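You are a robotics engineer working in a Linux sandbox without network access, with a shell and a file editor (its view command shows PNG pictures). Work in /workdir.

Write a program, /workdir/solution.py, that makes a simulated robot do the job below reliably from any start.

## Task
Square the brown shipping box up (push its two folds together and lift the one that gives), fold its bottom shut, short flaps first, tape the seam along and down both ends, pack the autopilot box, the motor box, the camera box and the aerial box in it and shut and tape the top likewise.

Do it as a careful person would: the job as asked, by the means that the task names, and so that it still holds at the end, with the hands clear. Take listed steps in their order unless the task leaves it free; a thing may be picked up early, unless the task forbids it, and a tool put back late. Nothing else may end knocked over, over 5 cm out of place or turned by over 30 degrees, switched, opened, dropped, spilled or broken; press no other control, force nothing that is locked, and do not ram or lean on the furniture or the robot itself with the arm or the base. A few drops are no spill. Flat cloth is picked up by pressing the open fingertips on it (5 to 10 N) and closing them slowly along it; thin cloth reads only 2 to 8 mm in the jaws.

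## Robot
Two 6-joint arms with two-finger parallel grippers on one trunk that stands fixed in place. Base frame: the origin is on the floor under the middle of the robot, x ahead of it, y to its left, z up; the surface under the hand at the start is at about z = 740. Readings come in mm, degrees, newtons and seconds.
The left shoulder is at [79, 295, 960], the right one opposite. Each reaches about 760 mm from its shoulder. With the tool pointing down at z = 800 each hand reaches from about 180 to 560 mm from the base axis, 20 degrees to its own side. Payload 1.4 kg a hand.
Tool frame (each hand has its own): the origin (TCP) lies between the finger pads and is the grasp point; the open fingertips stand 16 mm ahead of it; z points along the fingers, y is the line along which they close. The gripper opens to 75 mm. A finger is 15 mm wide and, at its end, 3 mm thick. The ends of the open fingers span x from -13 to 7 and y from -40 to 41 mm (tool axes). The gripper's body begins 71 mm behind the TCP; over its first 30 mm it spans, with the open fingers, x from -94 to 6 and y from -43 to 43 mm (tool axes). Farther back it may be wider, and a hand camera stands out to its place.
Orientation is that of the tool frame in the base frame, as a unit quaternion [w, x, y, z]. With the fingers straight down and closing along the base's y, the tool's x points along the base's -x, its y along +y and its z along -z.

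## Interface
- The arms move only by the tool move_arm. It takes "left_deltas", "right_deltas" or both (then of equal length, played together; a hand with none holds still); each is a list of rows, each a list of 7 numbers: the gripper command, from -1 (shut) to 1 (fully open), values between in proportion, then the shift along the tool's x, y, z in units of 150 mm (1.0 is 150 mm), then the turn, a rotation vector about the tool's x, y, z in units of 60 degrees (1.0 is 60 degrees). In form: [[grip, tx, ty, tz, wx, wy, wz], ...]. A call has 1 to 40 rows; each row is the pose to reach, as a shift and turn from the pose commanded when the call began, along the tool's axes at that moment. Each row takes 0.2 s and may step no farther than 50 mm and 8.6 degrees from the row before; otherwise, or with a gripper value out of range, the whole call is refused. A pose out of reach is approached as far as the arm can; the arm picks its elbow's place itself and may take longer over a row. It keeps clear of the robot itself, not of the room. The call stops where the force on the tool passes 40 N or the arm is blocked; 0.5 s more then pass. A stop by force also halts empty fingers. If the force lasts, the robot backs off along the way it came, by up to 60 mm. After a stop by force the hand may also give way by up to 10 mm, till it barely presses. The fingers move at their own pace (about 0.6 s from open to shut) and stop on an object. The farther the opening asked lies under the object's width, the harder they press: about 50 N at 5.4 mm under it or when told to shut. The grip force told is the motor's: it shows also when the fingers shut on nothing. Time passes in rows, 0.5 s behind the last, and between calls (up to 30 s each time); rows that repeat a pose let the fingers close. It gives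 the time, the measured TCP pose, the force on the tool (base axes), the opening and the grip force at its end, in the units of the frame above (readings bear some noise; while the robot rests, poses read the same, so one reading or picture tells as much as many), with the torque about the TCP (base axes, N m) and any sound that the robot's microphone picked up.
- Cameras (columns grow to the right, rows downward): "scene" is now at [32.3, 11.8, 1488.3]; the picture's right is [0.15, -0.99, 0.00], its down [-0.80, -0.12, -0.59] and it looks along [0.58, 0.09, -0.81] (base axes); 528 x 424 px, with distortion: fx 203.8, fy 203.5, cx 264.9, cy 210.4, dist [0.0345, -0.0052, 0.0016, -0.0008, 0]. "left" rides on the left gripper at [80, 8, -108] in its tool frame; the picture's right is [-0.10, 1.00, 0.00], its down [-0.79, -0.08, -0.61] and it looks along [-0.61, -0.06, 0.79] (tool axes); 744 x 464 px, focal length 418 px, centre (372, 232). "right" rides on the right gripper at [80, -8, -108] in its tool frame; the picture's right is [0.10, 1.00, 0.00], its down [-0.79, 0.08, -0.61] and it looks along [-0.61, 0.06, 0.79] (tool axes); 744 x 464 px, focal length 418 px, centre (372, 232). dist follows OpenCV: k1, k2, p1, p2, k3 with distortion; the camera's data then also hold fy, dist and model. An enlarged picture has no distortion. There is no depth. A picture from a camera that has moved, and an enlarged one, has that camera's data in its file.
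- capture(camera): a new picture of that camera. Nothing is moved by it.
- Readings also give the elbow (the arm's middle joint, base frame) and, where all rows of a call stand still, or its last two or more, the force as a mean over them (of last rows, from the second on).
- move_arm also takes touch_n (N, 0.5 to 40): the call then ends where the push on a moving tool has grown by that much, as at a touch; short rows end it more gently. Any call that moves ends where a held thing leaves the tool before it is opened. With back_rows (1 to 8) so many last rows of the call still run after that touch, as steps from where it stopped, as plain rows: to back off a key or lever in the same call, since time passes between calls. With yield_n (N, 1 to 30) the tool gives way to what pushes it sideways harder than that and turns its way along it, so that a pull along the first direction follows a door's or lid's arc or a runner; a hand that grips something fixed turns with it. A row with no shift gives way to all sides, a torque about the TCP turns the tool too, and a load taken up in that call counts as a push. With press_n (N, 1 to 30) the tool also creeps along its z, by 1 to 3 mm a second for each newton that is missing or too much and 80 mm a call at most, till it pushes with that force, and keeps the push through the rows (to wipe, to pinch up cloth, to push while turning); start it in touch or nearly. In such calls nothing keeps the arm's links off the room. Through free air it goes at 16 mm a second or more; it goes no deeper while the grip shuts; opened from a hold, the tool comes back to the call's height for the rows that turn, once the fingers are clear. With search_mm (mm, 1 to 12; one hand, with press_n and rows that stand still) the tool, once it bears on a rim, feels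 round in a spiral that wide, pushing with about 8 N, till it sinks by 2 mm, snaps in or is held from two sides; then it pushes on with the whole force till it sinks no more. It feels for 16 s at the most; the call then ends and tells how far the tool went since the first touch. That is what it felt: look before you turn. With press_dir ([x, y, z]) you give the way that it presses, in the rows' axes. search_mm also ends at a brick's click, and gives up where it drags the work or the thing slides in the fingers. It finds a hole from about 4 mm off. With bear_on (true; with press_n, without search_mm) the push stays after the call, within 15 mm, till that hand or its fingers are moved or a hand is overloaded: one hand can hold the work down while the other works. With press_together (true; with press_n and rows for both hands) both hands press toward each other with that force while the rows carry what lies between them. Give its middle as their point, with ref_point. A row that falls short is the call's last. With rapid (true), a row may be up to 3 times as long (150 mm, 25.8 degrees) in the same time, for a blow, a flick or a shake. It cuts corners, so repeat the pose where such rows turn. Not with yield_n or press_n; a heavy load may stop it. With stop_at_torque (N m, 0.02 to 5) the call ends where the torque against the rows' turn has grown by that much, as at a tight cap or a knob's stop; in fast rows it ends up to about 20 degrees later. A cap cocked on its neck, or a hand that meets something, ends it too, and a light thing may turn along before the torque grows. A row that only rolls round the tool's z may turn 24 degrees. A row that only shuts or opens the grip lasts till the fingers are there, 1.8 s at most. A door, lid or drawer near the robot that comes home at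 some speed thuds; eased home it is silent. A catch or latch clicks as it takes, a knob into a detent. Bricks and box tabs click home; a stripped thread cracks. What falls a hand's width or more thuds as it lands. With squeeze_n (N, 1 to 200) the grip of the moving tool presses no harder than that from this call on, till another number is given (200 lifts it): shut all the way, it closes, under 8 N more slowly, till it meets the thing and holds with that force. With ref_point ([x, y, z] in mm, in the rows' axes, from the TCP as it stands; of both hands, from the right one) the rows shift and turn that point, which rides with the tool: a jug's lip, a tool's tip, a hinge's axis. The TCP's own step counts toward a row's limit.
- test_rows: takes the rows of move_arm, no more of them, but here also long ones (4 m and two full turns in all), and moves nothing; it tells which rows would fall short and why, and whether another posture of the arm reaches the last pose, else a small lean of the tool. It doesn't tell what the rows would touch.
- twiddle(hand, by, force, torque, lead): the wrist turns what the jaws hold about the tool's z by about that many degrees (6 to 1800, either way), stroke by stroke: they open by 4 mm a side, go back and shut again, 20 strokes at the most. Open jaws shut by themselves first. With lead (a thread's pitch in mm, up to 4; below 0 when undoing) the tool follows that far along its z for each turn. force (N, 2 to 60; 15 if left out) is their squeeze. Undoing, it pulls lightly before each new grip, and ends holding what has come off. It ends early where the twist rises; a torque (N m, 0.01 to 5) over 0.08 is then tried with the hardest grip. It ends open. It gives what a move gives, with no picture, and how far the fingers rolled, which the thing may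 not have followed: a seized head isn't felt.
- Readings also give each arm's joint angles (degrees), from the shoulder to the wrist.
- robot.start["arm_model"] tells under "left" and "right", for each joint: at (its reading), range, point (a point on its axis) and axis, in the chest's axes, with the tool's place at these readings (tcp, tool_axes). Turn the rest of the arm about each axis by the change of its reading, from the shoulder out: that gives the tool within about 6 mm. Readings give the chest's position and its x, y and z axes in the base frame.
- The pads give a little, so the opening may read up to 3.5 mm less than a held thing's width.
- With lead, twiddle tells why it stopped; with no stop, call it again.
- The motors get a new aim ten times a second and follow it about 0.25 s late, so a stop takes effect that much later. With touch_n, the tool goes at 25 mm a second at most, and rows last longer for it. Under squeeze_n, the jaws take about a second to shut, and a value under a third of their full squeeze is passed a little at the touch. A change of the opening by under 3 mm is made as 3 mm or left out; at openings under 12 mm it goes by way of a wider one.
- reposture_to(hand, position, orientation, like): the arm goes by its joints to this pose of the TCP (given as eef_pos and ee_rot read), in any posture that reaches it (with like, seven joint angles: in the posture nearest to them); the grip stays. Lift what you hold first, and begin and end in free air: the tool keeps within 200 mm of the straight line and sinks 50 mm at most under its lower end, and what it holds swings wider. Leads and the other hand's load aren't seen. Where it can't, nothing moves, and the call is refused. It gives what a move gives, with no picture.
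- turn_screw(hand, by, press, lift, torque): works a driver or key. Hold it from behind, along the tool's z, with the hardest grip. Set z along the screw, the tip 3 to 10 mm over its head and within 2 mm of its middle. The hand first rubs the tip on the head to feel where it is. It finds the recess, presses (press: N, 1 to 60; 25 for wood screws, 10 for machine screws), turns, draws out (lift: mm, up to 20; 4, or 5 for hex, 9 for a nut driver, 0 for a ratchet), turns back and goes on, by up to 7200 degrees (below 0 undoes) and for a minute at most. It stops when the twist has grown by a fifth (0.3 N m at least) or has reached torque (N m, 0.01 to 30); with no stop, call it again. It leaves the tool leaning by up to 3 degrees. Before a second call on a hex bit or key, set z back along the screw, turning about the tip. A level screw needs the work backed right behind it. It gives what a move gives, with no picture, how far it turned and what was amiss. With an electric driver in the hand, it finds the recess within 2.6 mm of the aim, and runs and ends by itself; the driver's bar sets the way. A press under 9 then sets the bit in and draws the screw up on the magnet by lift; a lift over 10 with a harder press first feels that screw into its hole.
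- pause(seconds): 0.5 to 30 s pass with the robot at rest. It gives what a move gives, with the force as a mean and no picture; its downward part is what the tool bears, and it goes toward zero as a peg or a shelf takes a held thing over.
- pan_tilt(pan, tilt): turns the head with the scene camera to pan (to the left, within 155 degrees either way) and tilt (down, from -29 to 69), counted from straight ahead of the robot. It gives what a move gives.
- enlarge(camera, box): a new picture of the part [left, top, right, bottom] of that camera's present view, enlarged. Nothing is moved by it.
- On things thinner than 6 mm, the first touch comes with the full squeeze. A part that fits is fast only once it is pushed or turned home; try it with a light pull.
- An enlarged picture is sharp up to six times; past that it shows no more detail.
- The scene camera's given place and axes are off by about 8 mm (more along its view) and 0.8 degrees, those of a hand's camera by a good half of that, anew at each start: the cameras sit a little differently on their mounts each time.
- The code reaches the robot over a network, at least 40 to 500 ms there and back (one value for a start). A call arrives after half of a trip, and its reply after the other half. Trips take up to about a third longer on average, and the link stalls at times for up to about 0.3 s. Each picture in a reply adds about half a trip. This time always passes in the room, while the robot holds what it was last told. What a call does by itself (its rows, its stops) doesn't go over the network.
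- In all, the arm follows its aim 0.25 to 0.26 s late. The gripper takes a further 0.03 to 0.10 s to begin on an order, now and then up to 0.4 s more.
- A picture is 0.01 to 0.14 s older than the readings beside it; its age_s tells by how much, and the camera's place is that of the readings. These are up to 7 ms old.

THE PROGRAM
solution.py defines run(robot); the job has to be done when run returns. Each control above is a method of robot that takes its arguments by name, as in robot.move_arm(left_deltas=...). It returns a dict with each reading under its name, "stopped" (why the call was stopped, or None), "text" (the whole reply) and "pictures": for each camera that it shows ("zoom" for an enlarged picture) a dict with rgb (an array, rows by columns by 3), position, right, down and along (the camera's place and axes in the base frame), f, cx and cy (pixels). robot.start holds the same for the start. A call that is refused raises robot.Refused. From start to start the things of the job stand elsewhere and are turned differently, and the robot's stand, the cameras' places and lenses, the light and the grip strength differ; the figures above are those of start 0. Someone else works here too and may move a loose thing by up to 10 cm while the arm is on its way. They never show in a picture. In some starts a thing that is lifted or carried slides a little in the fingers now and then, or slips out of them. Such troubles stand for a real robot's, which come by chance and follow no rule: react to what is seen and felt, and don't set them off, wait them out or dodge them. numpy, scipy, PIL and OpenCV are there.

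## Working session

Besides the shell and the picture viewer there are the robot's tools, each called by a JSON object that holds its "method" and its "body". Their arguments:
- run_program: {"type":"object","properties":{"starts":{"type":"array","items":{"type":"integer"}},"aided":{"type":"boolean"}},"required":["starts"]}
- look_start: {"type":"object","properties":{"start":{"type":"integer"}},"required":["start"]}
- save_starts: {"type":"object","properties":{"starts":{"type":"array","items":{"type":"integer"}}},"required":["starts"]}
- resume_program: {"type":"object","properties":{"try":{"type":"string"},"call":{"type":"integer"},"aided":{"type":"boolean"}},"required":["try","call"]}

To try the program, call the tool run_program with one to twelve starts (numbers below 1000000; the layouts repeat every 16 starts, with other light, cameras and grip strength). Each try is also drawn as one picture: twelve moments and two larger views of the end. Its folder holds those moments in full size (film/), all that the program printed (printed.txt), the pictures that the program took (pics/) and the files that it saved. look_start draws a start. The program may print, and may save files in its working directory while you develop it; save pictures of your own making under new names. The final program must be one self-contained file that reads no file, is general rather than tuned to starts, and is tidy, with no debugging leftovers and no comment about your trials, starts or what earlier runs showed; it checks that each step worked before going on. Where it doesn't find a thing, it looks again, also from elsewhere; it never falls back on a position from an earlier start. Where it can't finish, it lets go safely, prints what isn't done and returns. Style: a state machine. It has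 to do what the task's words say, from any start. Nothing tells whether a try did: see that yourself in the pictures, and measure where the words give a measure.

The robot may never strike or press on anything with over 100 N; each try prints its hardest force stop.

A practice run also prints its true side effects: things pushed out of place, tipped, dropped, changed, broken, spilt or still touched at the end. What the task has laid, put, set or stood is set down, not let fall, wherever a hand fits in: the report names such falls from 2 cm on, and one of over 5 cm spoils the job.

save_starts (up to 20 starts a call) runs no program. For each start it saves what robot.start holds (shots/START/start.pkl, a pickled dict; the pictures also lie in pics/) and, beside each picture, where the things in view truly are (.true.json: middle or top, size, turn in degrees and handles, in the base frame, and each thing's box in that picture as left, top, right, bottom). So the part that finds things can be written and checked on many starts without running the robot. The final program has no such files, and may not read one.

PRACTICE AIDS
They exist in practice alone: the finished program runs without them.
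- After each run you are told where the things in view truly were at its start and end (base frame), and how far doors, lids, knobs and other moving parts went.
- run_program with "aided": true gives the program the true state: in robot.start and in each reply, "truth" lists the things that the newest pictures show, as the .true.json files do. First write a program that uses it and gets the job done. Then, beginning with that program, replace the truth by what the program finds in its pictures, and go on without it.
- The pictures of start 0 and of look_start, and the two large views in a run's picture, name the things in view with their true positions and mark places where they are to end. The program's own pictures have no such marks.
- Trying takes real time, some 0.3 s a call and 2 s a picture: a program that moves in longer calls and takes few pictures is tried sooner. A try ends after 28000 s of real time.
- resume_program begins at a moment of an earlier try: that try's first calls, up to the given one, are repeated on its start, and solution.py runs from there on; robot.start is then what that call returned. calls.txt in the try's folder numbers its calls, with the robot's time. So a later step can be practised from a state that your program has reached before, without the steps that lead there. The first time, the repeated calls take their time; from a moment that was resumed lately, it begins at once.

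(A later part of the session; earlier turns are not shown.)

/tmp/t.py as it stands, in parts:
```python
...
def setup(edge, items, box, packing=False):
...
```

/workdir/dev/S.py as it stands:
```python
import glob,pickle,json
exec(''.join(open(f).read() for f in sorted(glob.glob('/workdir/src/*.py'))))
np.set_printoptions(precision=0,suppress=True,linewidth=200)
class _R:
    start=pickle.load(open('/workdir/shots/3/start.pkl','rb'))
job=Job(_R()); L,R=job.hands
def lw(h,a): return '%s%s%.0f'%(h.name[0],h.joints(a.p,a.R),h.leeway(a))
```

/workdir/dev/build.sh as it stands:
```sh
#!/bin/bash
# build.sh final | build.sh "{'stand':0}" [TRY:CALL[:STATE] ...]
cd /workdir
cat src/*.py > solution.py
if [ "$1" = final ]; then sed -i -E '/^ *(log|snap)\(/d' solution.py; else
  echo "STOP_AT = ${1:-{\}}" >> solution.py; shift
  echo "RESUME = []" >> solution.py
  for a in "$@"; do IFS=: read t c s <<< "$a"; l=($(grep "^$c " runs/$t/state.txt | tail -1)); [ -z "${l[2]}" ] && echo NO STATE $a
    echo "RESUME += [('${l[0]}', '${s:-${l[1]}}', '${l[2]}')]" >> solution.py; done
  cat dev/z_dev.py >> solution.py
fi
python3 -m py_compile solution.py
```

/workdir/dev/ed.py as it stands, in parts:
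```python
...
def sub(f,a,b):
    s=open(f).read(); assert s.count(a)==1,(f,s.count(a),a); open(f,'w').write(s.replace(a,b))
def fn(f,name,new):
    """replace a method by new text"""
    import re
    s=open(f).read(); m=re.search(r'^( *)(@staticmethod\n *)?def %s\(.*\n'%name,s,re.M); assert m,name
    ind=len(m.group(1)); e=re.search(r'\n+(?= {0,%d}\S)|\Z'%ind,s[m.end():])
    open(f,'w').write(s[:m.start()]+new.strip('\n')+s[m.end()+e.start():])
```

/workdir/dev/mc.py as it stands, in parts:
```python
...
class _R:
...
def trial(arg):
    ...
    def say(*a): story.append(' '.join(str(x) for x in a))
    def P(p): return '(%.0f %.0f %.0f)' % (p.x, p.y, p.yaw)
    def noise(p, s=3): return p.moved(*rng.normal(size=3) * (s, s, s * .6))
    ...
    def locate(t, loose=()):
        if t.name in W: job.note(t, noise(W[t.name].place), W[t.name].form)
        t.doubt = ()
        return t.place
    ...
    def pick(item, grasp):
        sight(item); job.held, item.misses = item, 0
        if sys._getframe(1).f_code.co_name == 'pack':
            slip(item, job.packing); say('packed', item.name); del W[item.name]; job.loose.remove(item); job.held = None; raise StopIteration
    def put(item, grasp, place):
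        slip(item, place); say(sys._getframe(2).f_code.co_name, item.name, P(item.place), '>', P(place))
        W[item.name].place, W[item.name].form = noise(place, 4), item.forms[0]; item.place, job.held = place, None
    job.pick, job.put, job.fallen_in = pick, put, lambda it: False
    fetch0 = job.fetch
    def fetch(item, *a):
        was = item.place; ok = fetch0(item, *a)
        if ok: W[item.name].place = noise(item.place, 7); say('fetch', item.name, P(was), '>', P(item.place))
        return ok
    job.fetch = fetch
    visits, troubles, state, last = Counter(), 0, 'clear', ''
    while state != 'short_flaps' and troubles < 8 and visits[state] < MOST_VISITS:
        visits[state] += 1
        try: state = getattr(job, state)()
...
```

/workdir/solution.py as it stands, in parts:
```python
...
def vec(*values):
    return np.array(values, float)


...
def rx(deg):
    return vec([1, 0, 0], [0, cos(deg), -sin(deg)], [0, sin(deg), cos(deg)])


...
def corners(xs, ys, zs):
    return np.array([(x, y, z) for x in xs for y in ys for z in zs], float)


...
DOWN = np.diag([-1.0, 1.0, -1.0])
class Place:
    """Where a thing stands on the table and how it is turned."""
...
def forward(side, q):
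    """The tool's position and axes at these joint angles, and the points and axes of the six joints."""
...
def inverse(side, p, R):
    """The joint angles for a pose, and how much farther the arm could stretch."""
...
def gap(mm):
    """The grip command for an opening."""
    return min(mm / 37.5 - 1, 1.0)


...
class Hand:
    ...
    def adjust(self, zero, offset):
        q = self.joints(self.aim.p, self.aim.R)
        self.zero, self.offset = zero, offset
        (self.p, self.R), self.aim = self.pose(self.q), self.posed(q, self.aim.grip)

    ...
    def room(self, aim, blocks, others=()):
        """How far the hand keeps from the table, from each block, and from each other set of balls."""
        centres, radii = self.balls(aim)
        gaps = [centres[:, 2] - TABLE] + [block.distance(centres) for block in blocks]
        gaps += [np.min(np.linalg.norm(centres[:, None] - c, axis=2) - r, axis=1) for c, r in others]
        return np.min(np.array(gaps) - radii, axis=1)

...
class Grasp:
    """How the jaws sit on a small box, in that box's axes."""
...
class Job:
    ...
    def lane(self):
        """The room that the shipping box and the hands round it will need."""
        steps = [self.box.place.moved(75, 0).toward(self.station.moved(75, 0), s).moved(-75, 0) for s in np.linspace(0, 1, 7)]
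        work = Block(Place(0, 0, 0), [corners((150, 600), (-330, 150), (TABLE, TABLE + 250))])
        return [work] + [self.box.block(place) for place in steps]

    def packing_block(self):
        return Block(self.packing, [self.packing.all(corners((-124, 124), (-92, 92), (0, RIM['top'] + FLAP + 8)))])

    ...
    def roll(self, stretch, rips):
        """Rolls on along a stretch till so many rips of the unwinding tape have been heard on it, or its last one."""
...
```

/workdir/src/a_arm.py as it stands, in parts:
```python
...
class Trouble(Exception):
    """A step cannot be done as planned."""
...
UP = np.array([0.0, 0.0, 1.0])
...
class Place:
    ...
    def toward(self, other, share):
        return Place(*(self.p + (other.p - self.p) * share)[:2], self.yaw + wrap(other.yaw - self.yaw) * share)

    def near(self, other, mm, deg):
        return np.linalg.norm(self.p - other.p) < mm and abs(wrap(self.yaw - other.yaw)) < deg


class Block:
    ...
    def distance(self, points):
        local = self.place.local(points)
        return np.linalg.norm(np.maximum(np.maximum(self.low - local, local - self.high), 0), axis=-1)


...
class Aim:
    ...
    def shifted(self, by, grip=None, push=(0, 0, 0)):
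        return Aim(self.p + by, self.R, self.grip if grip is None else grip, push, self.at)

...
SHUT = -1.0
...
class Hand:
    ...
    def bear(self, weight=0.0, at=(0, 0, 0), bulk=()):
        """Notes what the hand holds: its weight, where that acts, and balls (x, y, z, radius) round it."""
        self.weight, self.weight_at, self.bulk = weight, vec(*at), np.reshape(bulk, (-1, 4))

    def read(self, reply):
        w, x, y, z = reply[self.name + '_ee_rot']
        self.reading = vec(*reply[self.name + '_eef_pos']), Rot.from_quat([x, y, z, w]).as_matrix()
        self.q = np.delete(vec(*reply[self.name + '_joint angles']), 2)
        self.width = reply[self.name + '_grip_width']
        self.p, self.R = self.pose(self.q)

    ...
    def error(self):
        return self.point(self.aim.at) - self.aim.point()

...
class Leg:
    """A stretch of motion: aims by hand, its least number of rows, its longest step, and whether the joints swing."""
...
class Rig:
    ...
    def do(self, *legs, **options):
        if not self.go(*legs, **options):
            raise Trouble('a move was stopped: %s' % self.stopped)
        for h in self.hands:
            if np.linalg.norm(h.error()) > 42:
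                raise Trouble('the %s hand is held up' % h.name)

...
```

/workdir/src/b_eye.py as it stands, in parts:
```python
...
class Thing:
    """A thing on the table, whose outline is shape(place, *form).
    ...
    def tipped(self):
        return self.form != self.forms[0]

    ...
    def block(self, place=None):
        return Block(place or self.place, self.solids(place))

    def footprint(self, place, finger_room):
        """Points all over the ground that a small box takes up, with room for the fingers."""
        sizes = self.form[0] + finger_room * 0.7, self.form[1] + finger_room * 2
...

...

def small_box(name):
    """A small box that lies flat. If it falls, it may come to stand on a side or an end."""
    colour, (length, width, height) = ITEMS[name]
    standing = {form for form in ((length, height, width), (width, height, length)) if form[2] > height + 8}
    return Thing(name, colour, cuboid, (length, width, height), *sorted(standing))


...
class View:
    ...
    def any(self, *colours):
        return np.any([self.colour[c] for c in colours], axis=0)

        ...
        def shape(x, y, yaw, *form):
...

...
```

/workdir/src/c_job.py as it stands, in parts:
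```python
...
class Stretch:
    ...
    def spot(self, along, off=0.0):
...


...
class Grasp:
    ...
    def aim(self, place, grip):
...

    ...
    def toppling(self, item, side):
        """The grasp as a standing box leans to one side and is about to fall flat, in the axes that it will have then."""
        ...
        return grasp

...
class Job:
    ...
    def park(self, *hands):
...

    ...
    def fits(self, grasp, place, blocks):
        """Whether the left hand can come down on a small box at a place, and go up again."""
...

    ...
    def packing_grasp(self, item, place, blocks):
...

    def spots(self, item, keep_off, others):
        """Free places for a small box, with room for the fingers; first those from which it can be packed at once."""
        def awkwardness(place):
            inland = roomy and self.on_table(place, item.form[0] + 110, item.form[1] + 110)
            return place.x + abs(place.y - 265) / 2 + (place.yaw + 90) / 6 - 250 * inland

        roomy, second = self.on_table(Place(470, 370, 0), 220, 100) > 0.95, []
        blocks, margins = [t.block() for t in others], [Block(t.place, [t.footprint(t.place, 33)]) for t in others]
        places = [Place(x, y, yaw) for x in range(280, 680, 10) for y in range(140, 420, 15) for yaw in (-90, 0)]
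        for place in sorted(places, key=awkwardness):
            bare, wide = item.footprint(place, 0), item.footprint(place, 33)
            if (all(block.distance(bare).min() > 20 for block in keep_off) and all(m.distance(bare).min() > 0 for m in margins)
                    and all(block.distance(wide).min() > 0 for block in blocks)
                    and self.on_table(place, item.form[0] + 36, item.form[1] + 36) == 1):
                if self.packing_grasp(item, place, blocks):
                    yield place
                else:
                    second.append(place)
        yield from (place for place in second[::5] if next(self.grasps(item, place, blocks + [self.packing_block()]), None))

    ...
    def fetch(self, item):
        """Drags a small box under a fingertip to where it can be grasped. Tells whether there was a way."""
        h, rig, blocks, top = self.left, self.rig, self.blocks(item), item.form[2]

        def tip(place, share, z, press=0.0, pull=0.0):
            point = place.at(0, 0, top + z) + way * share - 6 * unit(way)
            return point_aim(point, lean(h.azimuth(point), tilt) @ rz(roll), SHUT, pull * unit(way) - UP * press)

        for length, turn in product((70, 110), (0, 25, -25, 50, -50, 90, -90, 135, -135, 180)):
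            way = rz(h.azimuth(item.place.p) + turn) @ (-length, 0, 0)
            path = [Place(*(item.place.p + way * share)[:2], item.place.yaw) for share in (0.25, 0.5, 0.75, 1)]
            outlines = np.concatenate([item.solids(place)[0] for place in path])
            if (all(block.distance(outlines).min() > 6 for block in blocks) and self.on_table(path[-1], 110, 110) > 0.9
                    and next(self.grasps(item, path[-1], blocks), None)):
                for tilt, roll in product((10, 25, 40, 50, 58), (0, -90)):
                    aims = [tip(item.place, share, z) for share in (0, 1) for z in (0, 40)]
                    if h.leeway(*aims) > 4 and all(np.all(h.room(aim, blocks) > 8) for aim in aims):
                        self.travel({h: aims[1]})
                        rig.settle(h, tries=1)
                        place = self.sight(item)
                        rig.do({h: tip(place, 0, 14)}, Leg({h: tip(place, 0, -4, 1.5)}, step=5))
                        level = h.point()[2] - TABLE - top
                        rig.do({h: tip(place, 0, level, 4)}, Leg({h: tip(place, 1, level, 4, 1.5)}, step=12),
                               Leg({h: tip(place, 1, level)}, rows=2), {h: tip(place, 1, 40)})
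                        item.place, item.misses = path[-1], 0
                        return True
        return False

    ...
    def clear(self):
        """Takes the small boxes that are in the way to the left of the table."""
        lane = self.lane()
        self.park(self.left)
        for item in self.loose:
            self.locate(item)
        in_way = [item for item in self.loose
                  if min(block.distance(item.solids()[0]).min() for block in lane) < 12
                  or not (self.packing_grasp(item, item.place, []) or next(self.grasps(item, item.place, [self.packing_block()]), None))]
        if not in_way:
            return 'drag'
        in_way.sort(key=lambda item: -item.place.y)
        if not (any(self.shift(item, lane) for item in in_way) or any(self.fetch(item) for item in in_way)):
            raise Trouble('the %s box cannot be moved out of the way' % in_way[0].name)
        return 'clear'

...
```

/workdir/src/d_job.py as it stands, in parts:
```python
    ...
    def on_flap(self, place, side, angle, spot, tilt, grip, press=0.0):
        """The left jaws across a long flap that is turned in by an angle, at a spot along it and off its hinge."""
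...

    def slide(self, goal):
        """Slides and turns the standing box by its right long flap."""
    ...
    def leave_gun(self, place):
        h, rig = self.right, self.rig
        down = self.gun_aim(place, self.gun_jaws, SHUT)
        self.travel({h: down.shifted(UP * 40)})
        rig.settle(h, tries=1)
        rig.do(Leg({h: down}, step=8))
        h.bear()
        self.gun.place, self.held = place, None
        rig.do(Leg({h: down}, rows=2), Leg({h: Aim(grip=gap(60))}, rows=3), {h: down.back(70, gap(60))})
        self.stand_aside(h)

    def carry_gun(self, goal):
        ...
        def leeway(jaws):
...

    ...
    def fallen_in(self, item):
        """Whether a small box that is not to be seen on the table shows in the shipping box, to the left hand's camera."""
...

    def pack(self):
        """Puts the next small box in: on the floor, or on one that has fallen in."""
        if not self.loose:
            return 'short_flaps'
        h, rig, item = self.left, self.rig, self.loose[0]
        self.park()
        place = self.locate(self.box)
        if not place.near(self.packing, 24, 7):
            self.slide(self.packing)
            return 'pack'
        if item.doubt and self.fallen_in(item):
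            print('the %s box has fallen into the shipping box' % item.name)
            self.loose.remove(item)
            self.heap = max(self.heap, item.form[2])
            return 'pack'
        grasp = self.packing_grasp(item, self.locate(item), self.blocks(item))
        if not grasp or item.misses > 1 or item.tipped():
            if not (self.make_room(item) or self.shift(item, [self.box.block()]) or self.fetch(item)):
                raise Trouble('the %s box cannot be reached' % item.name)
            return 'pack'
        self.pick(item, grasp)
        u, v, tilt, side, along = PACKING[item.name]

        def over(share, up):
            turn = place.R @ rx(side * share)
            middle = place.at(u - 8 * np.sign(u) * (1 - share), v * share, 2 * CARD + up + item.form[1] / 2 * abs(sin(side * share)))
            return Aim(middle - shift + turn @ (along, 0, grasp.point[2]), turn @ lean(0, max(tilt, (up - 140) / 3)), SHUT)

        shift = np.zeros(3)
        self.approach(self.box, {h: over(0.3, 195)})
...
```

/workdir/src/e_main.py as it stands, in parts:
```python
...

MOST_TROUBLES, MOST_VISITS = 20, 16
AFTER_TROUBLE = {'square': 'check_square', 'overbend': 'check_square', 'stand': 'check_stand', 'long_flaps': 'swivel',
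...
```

```bash
cd /workdir; cat dev/ed.py; grep -n "log(\|snap(" src/*.py | cut -c1-150 | head -40; ls dev/*.py | tr '\n' ' '; sed -n 120,200p dev/z_dev.py
```

```text
A,B,C,D,M,Z='src/a_arm.py','src/b_eye.py','src/c_job.py','src/d_job.py','src/e_main.py','dev/z_dev.py'
import os; os.chdir('/workdir')
def sub(f,a,b):
    s=open(f).read(); assert s.count(a)==1,(f,s.count(a),a); open(f,'w').write(s.replace(a,b))
def fn(f,name,new):
    """replace a method by new text"""
    import re
    s=open(f).read(); m=re.search(r'^( *)(@staticmethod\n *)?def %s\(.*\n'%name,s,re.M); assert m,name
    ind=len(m.group(1)); e=re.search(r'\n+(?= {0,%d}\S)|\Z'%ind,s[m.end():])
    open(f,'w').write(s[:m.start()]+new.strip('\n')+s[m.end()+e.start():])
src/b_eye.py:86:    logs = np.log(cv2.GaussianBlur(np.asarray(rgb, np.float32), (0, 0), 0.8) + 6)
src/c_job.py:184:            log('   peer', item.name, fit[0], fit[1] and fit[1].p, fit[2])
src/c_job.py:212:        log('   outlines', [round(f[0][0], 2) for f in fits])
src/c_job.py:240:        log('   held', round(agreement, 2), place.p - middle.p, DEV['truth'].get(item.name + ' box', {}).get('centre', 0) - solid.mea
src/c_job.py:531:            log('   span', flat - np.linalg.norm(left.point() - right.point()))
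src/c_job.py:572:            snap()
src/d_job.py:86:        snap('hang')
src/d_job.py:88:        snap('roll')
src/d_job.py:102:        log('   inside', light)
src/d_job.py:159:        snap('spread')
src/d_job.py:203:        snap()
src/d_job.py:233:            snap()
src/d_job.py:337:            snap('hang')
src/d_job.py:339:            snap('swung')
src/d_job.py:342:            snap('half')
src/d_job.py:344:            snap('laid')
src/d_job.py:520:        snap('near')
src/d_job.py:547:        log('   taped', ''.join(str(int(s * 9)) for s in shares))
src/d_job.py:560:        log('   fallen', item.name, [round(float(view.sample(view.any(ITEMS[n][0]), place.all(grid(range(-100, 101, 5), range(-65, 66
src/d_job.py:600:            snap('in', ['left'])
src/d_job.py:612:        snap('out', ['left'])
src/d_job.py:613:        log('   items', {k[:3]: (np.round(place.local(vec(*t['centre']))), round(wrap(t['yaw'] - place.yaw, 180))) for k, t in DEV['t
dev/G.py dev/P.py dev/S.py dev/T.py dev/base.py dev/cam.py dev/col.py dev/cov.py dev/cov2.py dev/cov3.py dev/dbg.py dev/dbg_old.py dev/dry.py dev/e1.py dev/e10.py dev/e11.py dev/e12.py dev/e13.py dev/e14.py dev/e15.py dev/e16.py dev/e17.py dev/e18.py dev/e2.py dev/e20.py dev/e21.py dev/e22.py dev/e3.py dev/e4.py dev/e5.py dev/e6.py dev/e7.py dev/e8.py dev/e9.py dev/ed.py dev/extra_drop.py dev/extra_hide.py dev/fake.py dev/fit1.py dev/fit2.py dev/fit3.py dev/fit4.py dev/fit5.py dev/flip1.py dev/flip2.py dev/flip3.py dev/flip4.py dev/gmap.py dev/items_eval.py dev/items_set.py dev/items_show.py dev/k1.py dev/k2.py dev/k3.py dev/k4.py dev/k5.py dev/kin0.py dev/kp.py dev/lay.py dev/lg.py dev/mc.py dev/mont.py dev/pn.py dev/pnp.py dev/rig.py dev/rig_old.py dev/sk.py dev/sm.py dev/st.py dev/t1.py dev/t2.py dev/t3.py dev/tp.py dev/unused.py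 dev/v1.py dev/view.py dev/view2.py dev/x1.py dev/x100.py dev/x2.py dev/x9.py dev/x92.py dev/x94.py dev/x97.py dev/x99.py dev/x_inspect.py dev/z_dev.py         finally:
            p, t = DEV['fit'][1], true_place(thing)
            log('  hand #%d' % DEV['n'], thing.name.split()[0], DEV['agree'], 'vs scene (%.0f %.0f %.0f)' % (p.x - was.x, p.y - was.y, wrap(p.yaw - was.yaw, 180)), t and 'err(%.0f %.0f %.0f)' % (p.x - t.x, p.y - t.y, wrap(p.yaw - t.yaw, thing.period)))
    confirm, job.sight = job.sight, confirm2

    def cal2(s):
        cal(s)
        e = job.eye
        tips = [h.posed(q).point() for v, h, q, px in s]
        res = [(v.pixels(v.origin + (t - v.origin - e.shift) @ e.twist) - px) / v.scale(t) for (v, h, q, px), t in zip(s, tips)]
        pickle.dump([(dict(origin=v.origin, axes=v.axes, f=v.f, centre=v.centre), h.side, q, px) for v, h, q, px in s], open('cal.pkl', 'wb'))
        log('  cal', len(s), 'shift', e.shift, 'twist', np.degrees(Rot.from_matrix(e.twist).as_rotvec()), 'zero', *(h.zero for h in job.hands), 'off', *(h.offset for h in job.hands), 'res', np.round(np.ravel(res)))

    def tip2(self, hand):
        px = tipf(self, hand)
        log('    tip #%d' % DEV['n'], hand.name, px, None if px is None else (px - self.pixels(hand.point())) / self.scale(hand.point()))
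        return px

    rig.go, job.glance, View.find, job.eye.calibrate, View.fingertip = go2, glance2, find2, cal2, tip2

    def staged(name, fn):
        def state():
            if name in STOP_AT and DEV.setdefault('seen', {}).get(name, 0) >= STOP_AT[name]:
                dump(job, name); log('== stop before', name, '#%d t%.0f' % (DEV['n'], DEV['t'])); return None
            DEV.setdefault('seen', {})[name] = DEV.get('seen', {}).get(name, 0) + 1
            dump(job, name); log('== %s #%d t%.0f' % (name, DEV['n'], DEV['t']))
            try:
                return fn()
            except Exception as e:
                log('!! %s' % type(e).__name__, str(e)[:250], [(f.name, f.lineno) for f in traceback.extract_tb(e.__traceback__)][1:])
                if DEV.setdefault('tr', []).append(1) or len(DEV['tr']) > STOP_AT.get('!', 99): return None
                raise
        return state
    for name in STATES:
        if hasattr(job, name): setattr(job, name, staged(name, getattr(job, name)))


STATES = 'calibrate survey clear drag square check_square overbend stand check_stand short_flaps spread ready_gun swivel long_flaps hold tape tape_seam tape_end check_tape turn turn_over check_over pack stow_gun finish let_go'.split()


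def run(robot):
    job = Job(Counted(robot)); state = 'calibrate'
    if robot.start.get('clock', 0) > 1:
        R = [(r, thaw(pickle.loads(zlib.decompress(base64.b64decode(r[2]))))) for r in RESUME]
        r, d = min(R, key=lambda r: sum(np.linalg.norm(v['reading'][0] - h.reading[0]) for h, v in zip(job.hands, r[1]['hands'])))
        DEV['n'], state = int(r[0]), r[1]
        vars(job).update(d['job']); vars(job.eye).update(d['eye'])
        job.held = next((t for t in job.loose + [job.gun, job.box] if t.name == d['held']), None)
        for h, v in zip(job.hands, d['hands']): vars(h).update(v); h.bulk = np.reshape(h.bulk, (-1, 4))
        job.eye.tints.setdefault('left', job.eye.tints['scene']); job.eye.turn(*HEAD)
        if not isinstance(job.taping, dict): job.taping = {'bottom': job.taping, 'top': Place(450, -115, -36)}
        for k, v in vars(Job(robot)).items(): vars(job).setdefault(k, v)
        for t in job.loose + [job.gun, job.box]:
            if 'forms' not in vars(t): t.forms = small_box(t.name).forms if t.name in ITEMS else (t.form,); t.doubt = t.forms if t.name in ITEMS else ()
        if not job.gun.form: job.gun.form = (1,); job.gun.forms = ((1,), (-1,))
    instrument(job)
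    if 'extra' in globals(): extra(job)
    job.run(state)
    log('== end #%d t%.0f' % (DEV['n'], DEV['t']))
```

```bash
cd /workdir; cp -r src bak/src_0850; grep -n "    def pack" -A60 src/d_job.py | sed -n 20,62p | cut -c1-170; cat > /tmp/e.py <<'EOF'
exec(open('/workdir/dev/ed.py').read())
sub(C, '''    def spots(self, item, keep_off, others):
        """Free places for a small box, with room for the fingers; first those from which it can be packed at once."""''',
'''    def spots(self, item, keep_off, others, final):
        """Free places for a small box, with room for the fingers. First, or if `final` only, those that it can be packed from."""''')
sub(C, '''                    yield place
                else:
                    second.append(place)''', '''                    yield place
                elif not final:
                    second.append(place)''')
fn(C, 'make_room', '''
    def carrying(self, item, keep_off, others, final):
        """A way to carry a small box to a free place among others: its grasp, that grasp as it is laid down, and the place."""
        flat, blocks, places = small_box(item.name), self.blocks(*self.loose) + [t.block() for t in others], []
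        spots = self.spots(flat, keep_off, others, final)
        grasps = list(islice(self.grasps(item, item.place, blocks), 3 * item.misses, 3 * item.misses + 6))
        ways = [(g, g.toppling(item, side)) for g in grasps for side in (1, -1)] if item.tipped() else list(zip(grasps, grasps))
        for count in (6, 400) * bool(ways):
            places += [spot.moved(0, 0, turn) for spot in islice(spots, count) for turn in range(0, 360, flat.period)]
            for (grasp, laying), place in product(ways, places):
                if self.fits(laying, place, blocks):
                    return grasp, laying, place
        return None
''')
fn(C, 'shift', '''
    def shift(self, item, keep_off, final=False, coming=()):
        """Carries a small box to a free place and lays it flat there. Tells whether there was a way."""
        way = self.carrying(item, keep_off, [t for t in (*self.loose, *coming) if t is not item], final)
        if way:
            self.pick(item, way[0])
            self.put(item, *way[1:])
            item.doubt, item.form = item.forms * item.tipped(), item.forms[0]
        return bool(way)

    def make_room(self, item, keep_off, final=False):
        """Shifts another small box that hinders the grasp of one, or takes up the place for it. Tells whether it did."""
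        others, moved = [t for t in self.loose if t is not item], small_box(item.name)
        for other in others:
            way = self.carrying(item, keep_off, [t for t in others if t is not other], final)
            if way:
                moved.place = way[2]
                self.locate(other)
                if self.shift(other, keep_off, coming=[moved]):
                    return True
        return False
''')
sub(C, "product((10, 25, 40, 50, 58), (0, -90))", "product((10, 25, 40, 50, 58, 66), (0, -90))")
sub(C, '''        if not (any(self.shift(item, lane) for item in in_way) or any(self.fetch(item) for item in in_way)):''',
'''        if not (any(self.shift(item, lane) for item in in_way) or any(self.make_room(item, lane) for item in in_way)
                or any(self.fetch(item) for item in in_way)):''')
sub(C, '''        h.bear()
        item.place, self.held = place, None
''', '''        h.bear()
        if h.error()[2] > 6:
            rig.do(Leg({h: h.aim.shifted(UP * (h.error()[2] - 3))}, rows=2))
        item.place, self.held = place, None
''')
s = open(D).read()
a, b = s.index('    def pack(self):'), s.index("        self.pick(item, grasp)\n        u, v, tilt")
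s = s[:a] + '''    def uncover(self, item):
        """Slides the shipping box off a small one that lies too near it to be grasped. Tells whether it did."""
        def free(place):
            return next(self.grasps(item, item.place, [self.box.block(place)]), None)

        goals = [self.packing.moved(way, 0) for way in (0, 100, 170)]
        goals = [goal for goal in goals if not (free(self.box.place) or goal.near(self.box.place, 24, 7)) and free(goal)]
        if goals:
            self.slide(goals[0])
        return bool(goals)

    def pack(self):
        """Puts the next small box in, or brings it nearer to that. One that cannot be got at waits till last."""
        if not self.loose:
            return 'short_flaps'
        item = self.loose[0]
        self.park()
        astray = not self.locate(self.box).near(self.packing, 24, 7)
        if item.doubt and self.fallen_in(item):
            print('the %s box has fallen into the shipping box' % item.name)
            self.loose.remove(item)
            self.heap = max(self.heap, item.form[2])
            return 'pack'
        grasp = self.packing_grasp(item, self.locate(item), self.blocks(item))
        keep_off = [self.box.block(), self.box.block(self.packing)]
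        if astray and self.packing_grasp(item, item.place, []):
            self.slide(self.packing)
        elif grasp and item.misses < 2 and not item.tipped():
            self.insert(item, grasp)
        elif not (self.shift(item, keep_off, True) or self.make_room(item, keep_off, True) or self.uncover(item) or self.fetch(item)):
            self.loose.append(self.loose.pop(0))
            raise Trouble('the %s box cannot be reached' % item.name)
        return 'pack'

    def insert(self, item, grasp):
        """Carries a small box in, and sets it on the floor, or on one that has fallen in."""
        h, rig, place = self.left, self.rig, self.box.place
''' + s[b:]
a = s.index('    def insert(self'); b = s.index("        return 'pack'\n", a)
s = s[:b] + s[b + len("        return 'pack'\n"):]
open(D, 'w').write(s)
sub(M, 'MOST_TROUBLES, MOST_VISITS = 20, 16', 'MOST_TROUBLES, MOST_VISITS = 20, 24')
sub('dev/mc.py', "f_code.co_name == 'pack':", "f_code.co_name in ('pack', 'insert'):")
sub('dev/mc.py', "    fetch0 = job.fetch\n", """    def slide(goal):
        ok = max(min(job.left.leeway(job.on_flap(p, -1, 0, (-30, 56 + o), t, SHUT).shifted(UP * up)) for p in (job.box.place, goal) for o, up in ((0, 0), (42, 22))) for t in (40, 46, 52, 58, 34))
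        hit = min(job.box.block(job.box.place.toward(goal, s)).distance(w.footprint(w.place, 0)).min() for w in W.values() for s in (.25, .5, .75, 1))
        say('slide', P(job.box.place), '>', P(goal), 'leeway %.0f gap %.0f' % (ok, hit)); job.box.place = noise(goal, 4)
    job.slide = slide
    fetch0 = job.fetch
""")
EOF
python3 /tmp/e.py; export OMP_NUM_THREADS=1 OPENBLAS_NUM_THREADS=1; python3 dev/mc.py 0:10 1:14 1:17 2:9 2:18 9:2 9:17 15:17 | uniq -c | sed 's/^ *1  //; s/<genexpr>/shift/' | cut -c1-170
```

```text
582-            return 'pack'
583-        self.pick(item, grasp)
584-        u, v, tilt, side, along = PACKING[item.name]
585-
586-        def over(share, up):
587-            turn = place.R @ rx(side * share)
588-            middle = place.at(u - 8 * np.sign(u) * (1 - share), v * share, 2 * CARD + up + item.form[1] / 2 * abs(sin(side * share)))
589-            return Aim(middle - shift + turn @ (along, 0, grasp.point[2]), turn @ lean(0, max(tilt, (up - 140) / 3)), SHUT)
590-
591-        shift = np.zeros(3)
592-        self.approach(self.box, {h: over(0.3, 195)})
593-        rig.settle(h)
594-        shift = self.sight_held(item, grasp)
595-        way = [over(0.3, 188), over(0.45, 125), over(1, 58)]
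596-        try:
597-            rig.do(*(Leg({h: aim}, step=18) for aim in way))
598-            rig.settle(h, tries=1)
599-            rig.go(Leg({h: over(1, 14)}, step=12), Leg({h: over(1, -3)}, step=6))
600-            snap('in', ['left'])
601-            if not grasp.holds(h) or h.p[2] > over(1, 15 + self.heap).p[2]:
602-                raise Trouble('the %s box does not get to the floor' % item.name)
603-        except Trouble:
604-            self.relax()
605-            rig.go(*(Leg({h: aim}, step=15) for aim in way[::-1] if aim.p[2] > h.aim.p[2] or aim is way[0]))
606-            raise
607-        h.bear()
608-        self.held, wide = None, gap(grasp.width + 9)
609-        self.loose.remove(item)
610-        rig.do(Leg({h: Aim(grip=wide)}, rows=3), Leg({h: over(1, 42 + self.heap).shifted(0, wide)}, step=12),
611-               Leg({h: over(0.4, 110).shifted(0, gap(20))}, step=20), {h: over(0.3, 190).shifted(0, gap(20))}, squeeze_n=FIRM)
612-        snap('out', ['left'])
613-        log('   items', {k[:3]: (np.round(place.local(vec(*t['centre']))), round(wrap(t['yaw'] - place.yaw, 180))) for k, t in DEV['truth'].items() if k.endswith(' bo
614-        return 'pack'
615-
616-    def finish(self):
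617-        """Takes the hands clear, and makes sure that the tape still holds."""
618-        self.park()
619-        self.locate(self.box)
620-        return None if self.tape_seen() > 0.9 else 'ready_gun'
      1 (0, 10, True, 'short_flaps', 6, 9, 1.4122130560000001)
 (312, 521)
 shift autopilot (523 155 -160) > (400 260 -90)
 MOVED camera (721 50 45)
 fetch camera (724 51 49) > (621 90 49)
 fetch camera (615 78 51) > (640 144 51)
 shift camera (645 158 50) > (400 350 -90)
 SLIP autopilot (383 214 -99) (95, 54, 30)
 pack autopilot (384 216 -98) > (400 260 -90)
 packed autopilot
 pack motor (714 252 123) > (400 260 90)
 packed motor
 packed camera
 pack aerial (607 273 -121) > (390 260 -90)
 packed aerial
 {}
      1 (1, 14, True, 'short_flaps', 6, 9, 0.7972547630000002)
 (215, 332)
 MOVED aerial (577 131 -122)
 shift aerial (580 130 -119) > (280 260 -90)
 shift camera (405 36 128) > (360 260 -90)
 shift autopilot (305 17 -76) > (450 260 -90)
 shift motor (240 -87 -97) > (540 245 0)
 packed autopilot
 SLIP motor (449 151 -22) (53, 40, 53)
 slide (397 12 -96) > (390 -85 -90) leeway 33 gap 30
 SLIP motor (463 261 -84) (53, 53, 40)
 slide (383 -79 -93) > (390 15 -90) leeway 37 gap 99
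 packed motor
 packed camera
 packed aerial
 {}
      1 (1, 17, True, 'short_flaps', 7, 7, 1.078434675)
 (219, 328)
 MOVED aerial (654 57 -135)
 shift camera (405 36 125) > (280 260 -90)
 shift autopilot (312 15 -74) > (370 260 -90)
 shift motor (247 -95 -95) > (450 260 0)
 fetch aerial (656 56 -133) > (591 83 -133)
 shift aerial (573 73 -131) > (550 260 -90)
 make_room motor (460 270 -0) > (460 260 -90)
 pack autopilot (356 255 -95) > (370 215 -90)
 packed autopilot
 packed motor
 packed camera
 packed aerial
 {}
      1 (2, 9, True, 'short_flaps', 5, 6, 0.39859871700000005)
 (187, 341)
 SLIP motor (263 233 -95) (53, 53, 40)
 shift autopilot (479 141 -4) > (350 275 90)
 shift aerial (538 49 -146) > (430 245 -90)
 shift camera (387 -78 31) > (520 260 -90)
 slide (402 13 -99) > (390 15 -90) leeway 35 gap 75
 packed autopilot
 packed motor
 packed camera
 packed aerial
 {}
      1 (2, 18, True, 'short_flaps', 7, 9, 2.0313997079999995)
 (189, 331)
 shift motor (326 155 22) > (280 260 -90)
 MOVED autopilot (449 227 -14)
 SLIP aerial (555 189 -153) (85, 36, 30)
 shift aerial (555 187 -154) > (560 245 180)
 make_room autopilot (454 228 -14) > (450 260 -90)
 shift camera (383 -77 34) > (370 260 90)
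 packed autopilot
 packed motor
 SLIP camera (358 167 24) (65, 45, 35)
 slide (390 15 -93) > (390 -85 -90) leeway 34 gap 32
 pack camera (360 172 23) > (280 260 -90)
 slide (388 -76 -90) > (390 15 -90) leeway 35 gap 102
 packed camera
 packed aerial
 {}
      1 (9, 2, True, 'short_flaps', 7, 10, 2.0679323939999996)
 (262, 322)
 shift aerial (364 168 7) > (310 260 -90)
 SLIP camera (442 193 -87) (65, 35, 45)
 shift camera (443 191 -90) > (390 245 -90)
 shift motor (468 -26 -92) > (480 260 -90)
 SLIP autopilot (631 102 10) (95, 54, 30)
 shift autopilot (629 101 9) > (610 200 0)
 pack autopilot (610 204 -7) > (520 155 -90)
 MOVED autopilot (501 87 -89)
 slide (382 5 -86) > (390 -85 -90) leeway 34 gap 14
 pack autopilot (503 89 -87) > (520 155 -90)
 slide (390 -91 -90) > (390 15 -90) leeway 33 gap 31
 packed autopilot
 packed motor
 packed camera
 packed aerial
 {}
      1 (9, 17, False, 'pack', 6, 24, 16.724134467)
 (269, 329)
 MOVED aerial (373 226 12)
 shift camera (333 13 -121) > (470 260 -90)
 shift motor (474 -25 -94) > (560 260 0)
 fetch autopilot (620 56 28) > (556 84 28)
 shift autopilot (558 89 37) > (660 200 0)
 make_room motor (558 255 -3) > (560 260 0)
 make_room motor (562 259 -6) > (560 275 0)
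 make_room motor (559 270 3) > (560 260 0)
 make_room motor (561 253 0) > (560 260 0)
 make_room motor (559 260 2) > (560 275 0)
 make_room motor (561 283 3) > (560 260 0)
 make_room motor (564 264 -6) > (560 275 0)
 make_room motor (562 274 5) > (560 260 0)
 make_room motor (571 266 1) > (560 260 0)
 make_room motor (556 262 1) > (560 275 0)
 make_room motor (555 277 4) > (560 275 0)
 make_room motor (566 283 -2) > (560 275 0)
 make_room motor (554 283 -0) > (560 275 0)
 make_room motor (555 268 -4) > (560 260 0)
 make_room motor (565 261 -2) > (560 275 0)
 make_room motor (553 266 -7) > (560 260 0)
 fetch autopilot (664 202 -0) > (611 156 -0)
 make_room motor (550 256 1) > (560 260 0)
 pack autopilot (606 158 4) > (520 140 -90)
 packed autopilot
 pack motor (559 255 -4) > (520 170 -90)
 packed motor
 packed camera
 packed aerial
 {}
      1 (15, 17, False, 'clear', 9, 0, 2.479198704999998)
 (308, 507)
 shift autopilot (485 142 -45) > (400 230 -90)
 MOVED camera (714 84 70)
      7   !! the camera box cannot be moved out of the way
 {'autopilot': '(404 234 -90)', 'motor': '(442 344 -57)', 'camera': '(714 84 70)', 'aerial': '(656 183 163)'}
```

```bash
cd /workdir; cat > /tmp/e.py <<'EOF'
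exec(open('/workdir/dev/ed.py').read())
fn(C, 'shift', '''
    def carry(self, item, grasp, laying, place):
        self.pick(item, grasp)
        self.put(item, laying, place)
        item.doubt, item.form = item.forms * item.tipped(), item.forms[0]

    def shift(self, item, keep_off, final=False):
        """Carries a small box to a free place and lays it flat there. Tells whether there was a way."""
        way = self.carrying(item, keep_off, [t for t in self.loose if t is not item], final)
        if way:
            self.carry(item, *way)
        return bool(way)
''')
fn(C, 'make_room', '''
    def make_room(self, item, keep_off, final=False):
        """Shifts another small box that hinders the grasp of one, or takes up the place for it. Tells whether it did."""
        for other in [t for t in self.loose if t is not item]:
            self.locate(other)
            rest = [t for t in self.loose if t not in (item, other)]
            way = self.carrying(item, keep_off, rest, final)
            aside = way and self.carrying(other, keep_off, rest + [item, small_box(item.name, way[2])], False)
            if aside and self.carrying(item, keep_off, rest + [small_box(other.name, aside[2])], final):
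                self.carry(other, *aside)
                return True
        return False
''')
sub(C, "product((70, 110), (0, 25", "product((70, 110, 150), (0, 25")
sub(B, "def small_box(name):", "def small_box(name, place=None):")
sub(B, "    return Thing(name, colour, cuboid, (length, width, height), *sorted(standing))", """    item = Thing(name, colour, cuboid, (length, width, height), *sorted(standing))
    item.place = place
    return item""")
sub('dev/mc.py', "say(sys._getframe(2).f_code.co_name", "say(sys._getframe(2).f_code.co_name + job.box.shape.__name__[0]")
EOF
python3 /tmp/e.py; export OMP_NUM_THREADS=1 OPENBLAS_NUM_THREADS=1; python3 dev/mc.py 9:17 15:17 | uniq -c | sed 's/^ *1  //; s/<genexpr>/shift/' | cut -c1-170; time MOVES=2 timeout 560 python3 dev/mc.py 30
```

```text
      1 (9, 17, True, 'short_flaps', 6, 10, 5.578094725000001)
 (269, 329)
 MOVED aerial (373 226 12)
 shiftt camera (333 13 -121) > (470 260 -90)
 shiftt motor (474 -25 -94) > (560 260 0)
 fetch autopilot (620 56 28) > (556 84 28)
 shiftt autopilot (551 86 28) > (660 200 0)
 fetch autopilot (657 196 2) > (604 151 2)
 slide (387 17 -93) > (390 -85 -90) leeway 35 gap 91
 shiftc autopilot (602 150 4) > (520 140 -90)
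 slide (384 -85 -91) > (390 15 -90) leeway 36 gap 37
 packed autopilot
 shiftc motor (559 260 0) > (500 185 -90)
 packed motor
 packed camera
 packed aerial
 {}
      1 (15, 17, True, 'short_flaps', 4, 6, 0.5760040480000006)
 (308, 507)
 shiftt autopilot (485 142 -45) > (400 230 -90)
 MOVED camera (623 109 43)
 shiftt camera (622 109 43) > (360 410 -90)
 packed autopilot
 packed motor
 packed camera
 shiftc aerial (655 184 161) > (390 260 90)
 packed aerial
 {}
0 fail 0/30 clear 4.2 max 7 pack 9.7 max 13 cpu 1 
1 fail 0/30 clear 6.6 max 9 pack 7.1 max 12 cpu 1 
2 fail 0/30 clear 6.2 max 8 pack 7.3 max 11 cpu 1 
3 fail 0/30 clear 4.9 max 7 pack 8.3 max 12 cpu 1 
4 fail 0/30 clear 3.6 max 5 pack 7.6 max 15 cpu 1 
5 fail 0/30 clear 4.0 max 7 pack 7.4 max 11 cpu 1 
6 fail 0/30 clear 6.6 max 9 pack 7.1 max 11 cpu 1 
7 fail 0/30 clear 4.4 max 6 pack 8.6 max 11 cpu 1 
8 fail 0/30 clear 2.2 max 3 pack 9.2 max 13 cpu 1 
9 fail 0/30 clear 6.4 max 9 pack 7.8 max 13 cpu 2 
10 fail 0/30 clear 4.8 max 7 pack 6.6 max 10 cpu 1 
11 fail 0/30 clear 6.4 max 10 pack 6.7 max 11 cpu 1 
12 fail 0/30 clear 2.3 max 4 pack 7.6 max 11 cpu 0 
13 fail 0/30 clear 4.4 max 6 pack 9.3 max 13 cpu 1 
14 fail 0/30 clear 5.8 max 9 pack 7.6 max 12 cpu 1 
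15 fail 0/30 clear 4.8 max 7 pack 7.7 max 11 cpu 1 
total fail 0 of 480
real	3m52.386s
user	7m39.709s
sys	0m0.309s
```

```bash
cd /workdir; cat dev/extra_hide.py; cat dev/x92.py | head -50; ls -d runs/10[2-7]*; for d in runs/10[4-7]*; do echo $d $(grep -m1 "^==" $d/log.txt) $(grep "^==" $d/log.txt | tail -1); done; grep -h "^RESUME +=" runs/107*/solution.py | cut -c1-40; head -3 runs/107*/calls.txt; cat > /tmp/t2.py <<'EOF'
exec(open('/tmp/t.py').read().split('def why')[0])
log=lambda *a: None
rng=np.random.default_rng(0); no=lambda *a,**k: True
job.travel=job.rig.do=job.rig.settle=no; job.sight=lambda it: it.place
for pos in ((714,84,70),(740,150,20),(760,250,100),(700,20,0)):
    ok=0
    for k in range(12):
        z = rng.normal(size=6) * (.6, .6, .6, 3, 2.3, 1.8); a = vec(400, 300, 800); L.adjust(z, a - forward(L.side, inverse(L.side, a, DOWN)[0] + z)[0])
        it=setup((308,507),{'camera':pos,'autopilot':(404,234,-90),'motor':(442,344,-57),'aerial':(600,213,163)},(523,-105,-96))
        ok+=bool(next(job.grasps(it,it.place,job.blocks(it)),None)) or job.fetch(it)
    print(pos,ok,'of 12')
EOF
python3 /tmp/t2.py
```

```text
def extra(job):
    def sight_held(item, grasp):
        was = item.place
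        job.put(item, grasp, Place(535, 0, 90)); item.place = was
        for t in job.loose:
            t.doubt = t.forms; job.park()
            ok = job.peer(t); tr = true_place(t)
            log('PEER', t.name, ok, t.place.p, t.place.yaw, t.form, tr and (tr.p, tr.yaw))
        raise Trouble('test hide')
    job.sight_held = sight_held
def run(robot):
    job = Job(Counted(robot)); instrument(job); h, rig = job.left, job.rig
    job.calibrate(); job.survey()
    while job.clear() == 'clear': pass
    side = job.gun.place.y > -540 if False else VARIANT(robot)
    for item in job.loose:
        try:
            job.park(h); job.locate(item)
            blocks, done = job.blocks(item), False
            spots = list(islice(job.spots(item, [job.box.block()]), 200))
            L_, W_, H_ = item.form
            for turn, tilt in product(range(0, 360, item.period), (0, 15, -15) if side else (30, 42, 50)):
                g = Grasp(item, turn, tilt, 0, 0 if side else -L_ / 2 + 20)
                if not job.fits(g, item.place, blocks): continue
                for spot, t, s in product(spots, (0, 180), (1, -1)):
                    l = copy(g); roll = rx(72 * s) if side else rz(turn) @ ry(90) @ rz(-turn)
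                    low = min((corners((-L_ / 2, L_ / 2), (-W_ / 2, W_ / 2), (-H_ / 2, H_ / 2)) @ roll.T)[:, 2])
                    l.R, l.point = roll @ g.R, roll @ (g.point - UP * H_ / 2) + UP * (-low + (10 if side else 1))
                    l.way_out, l.wide = -55 * l.R[:, 2] + UP * 8, gap(g.width + (8 if side else 24))
                    if job.fits(l, spot.moved(0, 0, t), blocks) and h.room(l.aim(spot.moved(0, 0, t), l.wide), [])[0] > -6:
                        job.pick(item, g); job.put(item, l, spot.moved(0, 0, t)); done = True; break
                if done: break
            log('STOOD', item.name, done)
            for k in range(3):
                job.park(h); job.locate(item)
                log('FORM', item.name, item.form, DEV['truth'].get(item.name + ' box', {}).get('centre'))
                if not item.tipped(): break
                log('SHIFT', job.shift(item, [job.box.block()]))
        except Trouble as e:
            log('!!', e); job.let_go()
def VARIANT(robot):
    return robot.start['left_eef_pos'][0] * 10 % 2 >= 1
runs/102_start411
runs/103_start305
runs/104_start305
runs/105_start308
runs/106_start308
runs/107_start308
runs/104_start305 == pack #469 t748 == end #557 t906
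runs/105_start308 == pack #440 t609 == end #534 t729
runs/106_start308 == pack #440 t609 == end #517 t741
runs/107_start308 == pack #440 t609 == end #473 t680
RESUME += [('466', 'pack', 'eJztnQdYVMcW
RESUME += [('437', 'pack', 'eJztnQdcU+fX
1 1.2 s pan_tilt
2 1.3 s capture
3 1.4 s capture
(714, 84, 70) 12 of 12
(740, 150, 20) 12 of 12
(760, 250, 100) 11 of 12
(700, 20, 0) 12 of 12
```

```bash
cd /workdir; grep -l "^437 pack" runs/*start308/state.txt; cat > dev/extra_cover.py <<'EOF'
def stand_on_side(job, item, keep_off):
    h = job.left; job.park(h); job.locate(item); blocks = job.blocks(item)
    spots = list(islice(job.spots(item, keep_off, [t for t in job.loose if t is not item], False), 200))
    L_, W_, H_ = item.form
    for turn, tilt in product(range(0, 360, item.period), (0, 15, -15)):
        g = Grasp(item, turn, tilt)
        if not job.fits(g, item.place, blocks): continue
        for spot, t, s in product(spots, (0, 180), (1, -1)):
            l = copy(g); roll = rx(72 * s)
            low = min((corners((-L_ / 2, L_ / 2), (-W_ / 2, W_ / 2), (-H_ / 2, H_ / 2)) @ roll.T)[:, 2])
            l.R, l.point = roll @ g.R, roll @ (g.point - UP * H_ / 2) + UP * (-low + 10)
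            l.way_out, l.wide = -55 * l.R[:, 2] + UP * 8, gap(g.width + 8)
            if job.fits(l, spot.moved(0, 0, t), blocks) and h.room(l.aim(spot.moved(0, 0, t), l.wide), [])[0] > -6:
                job.pick(item, g); job.put(item, l, spot.moved(0, 0, t)); log('STOOD', item.name); return


def carry_to(job, item, place):
    job.park(); job.locate(item); blocks = job.blocks(item)
    for g, t in product(islice(job.grasps(item, item.place, blocks), 12), (0, 180)):
        if job.fits(g, place.moved(0, 0, t), blocks):
            job.carry(item, g, g, place.moved(0, 0, t)); log('STAGED', item.name); return
    log('NOT STAGED', item.name)


def extra(job):
    pack, clear, done = job.pack, job.clear, []
    def pack2():
        if not done:
            job.park(); job.locate(job.box); job.slide(job.packing.moved(100, 0)); job.park(); job.locate(job.box)
            carry_to(job, job.loose[0], Place(job.packing.x - 10, job.packing.y + 152, 0)); done.append(1)
            job.park(); job.locate(job.box); job.slide(job.packing)
            stand_on_side(job, job.loose[2], [job.packing_block()])
        return pack()
    def clear2():
        if not done:
            carry_to(job, job.loose[3], Place(380, 243, 9)); done.append(1)
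            stand_on_side(job, job.loose[2], job.lane()[1:])
        return clear()
    job.pack, job.clear = pack2, clear2
EOF
dev/build.sh "{'drag':0,'!':6}"; cat dev/extra_cover.py >> solution.py; python3 -m py_compile solution.py
```

```text
runs/095_start308/state.txt
```

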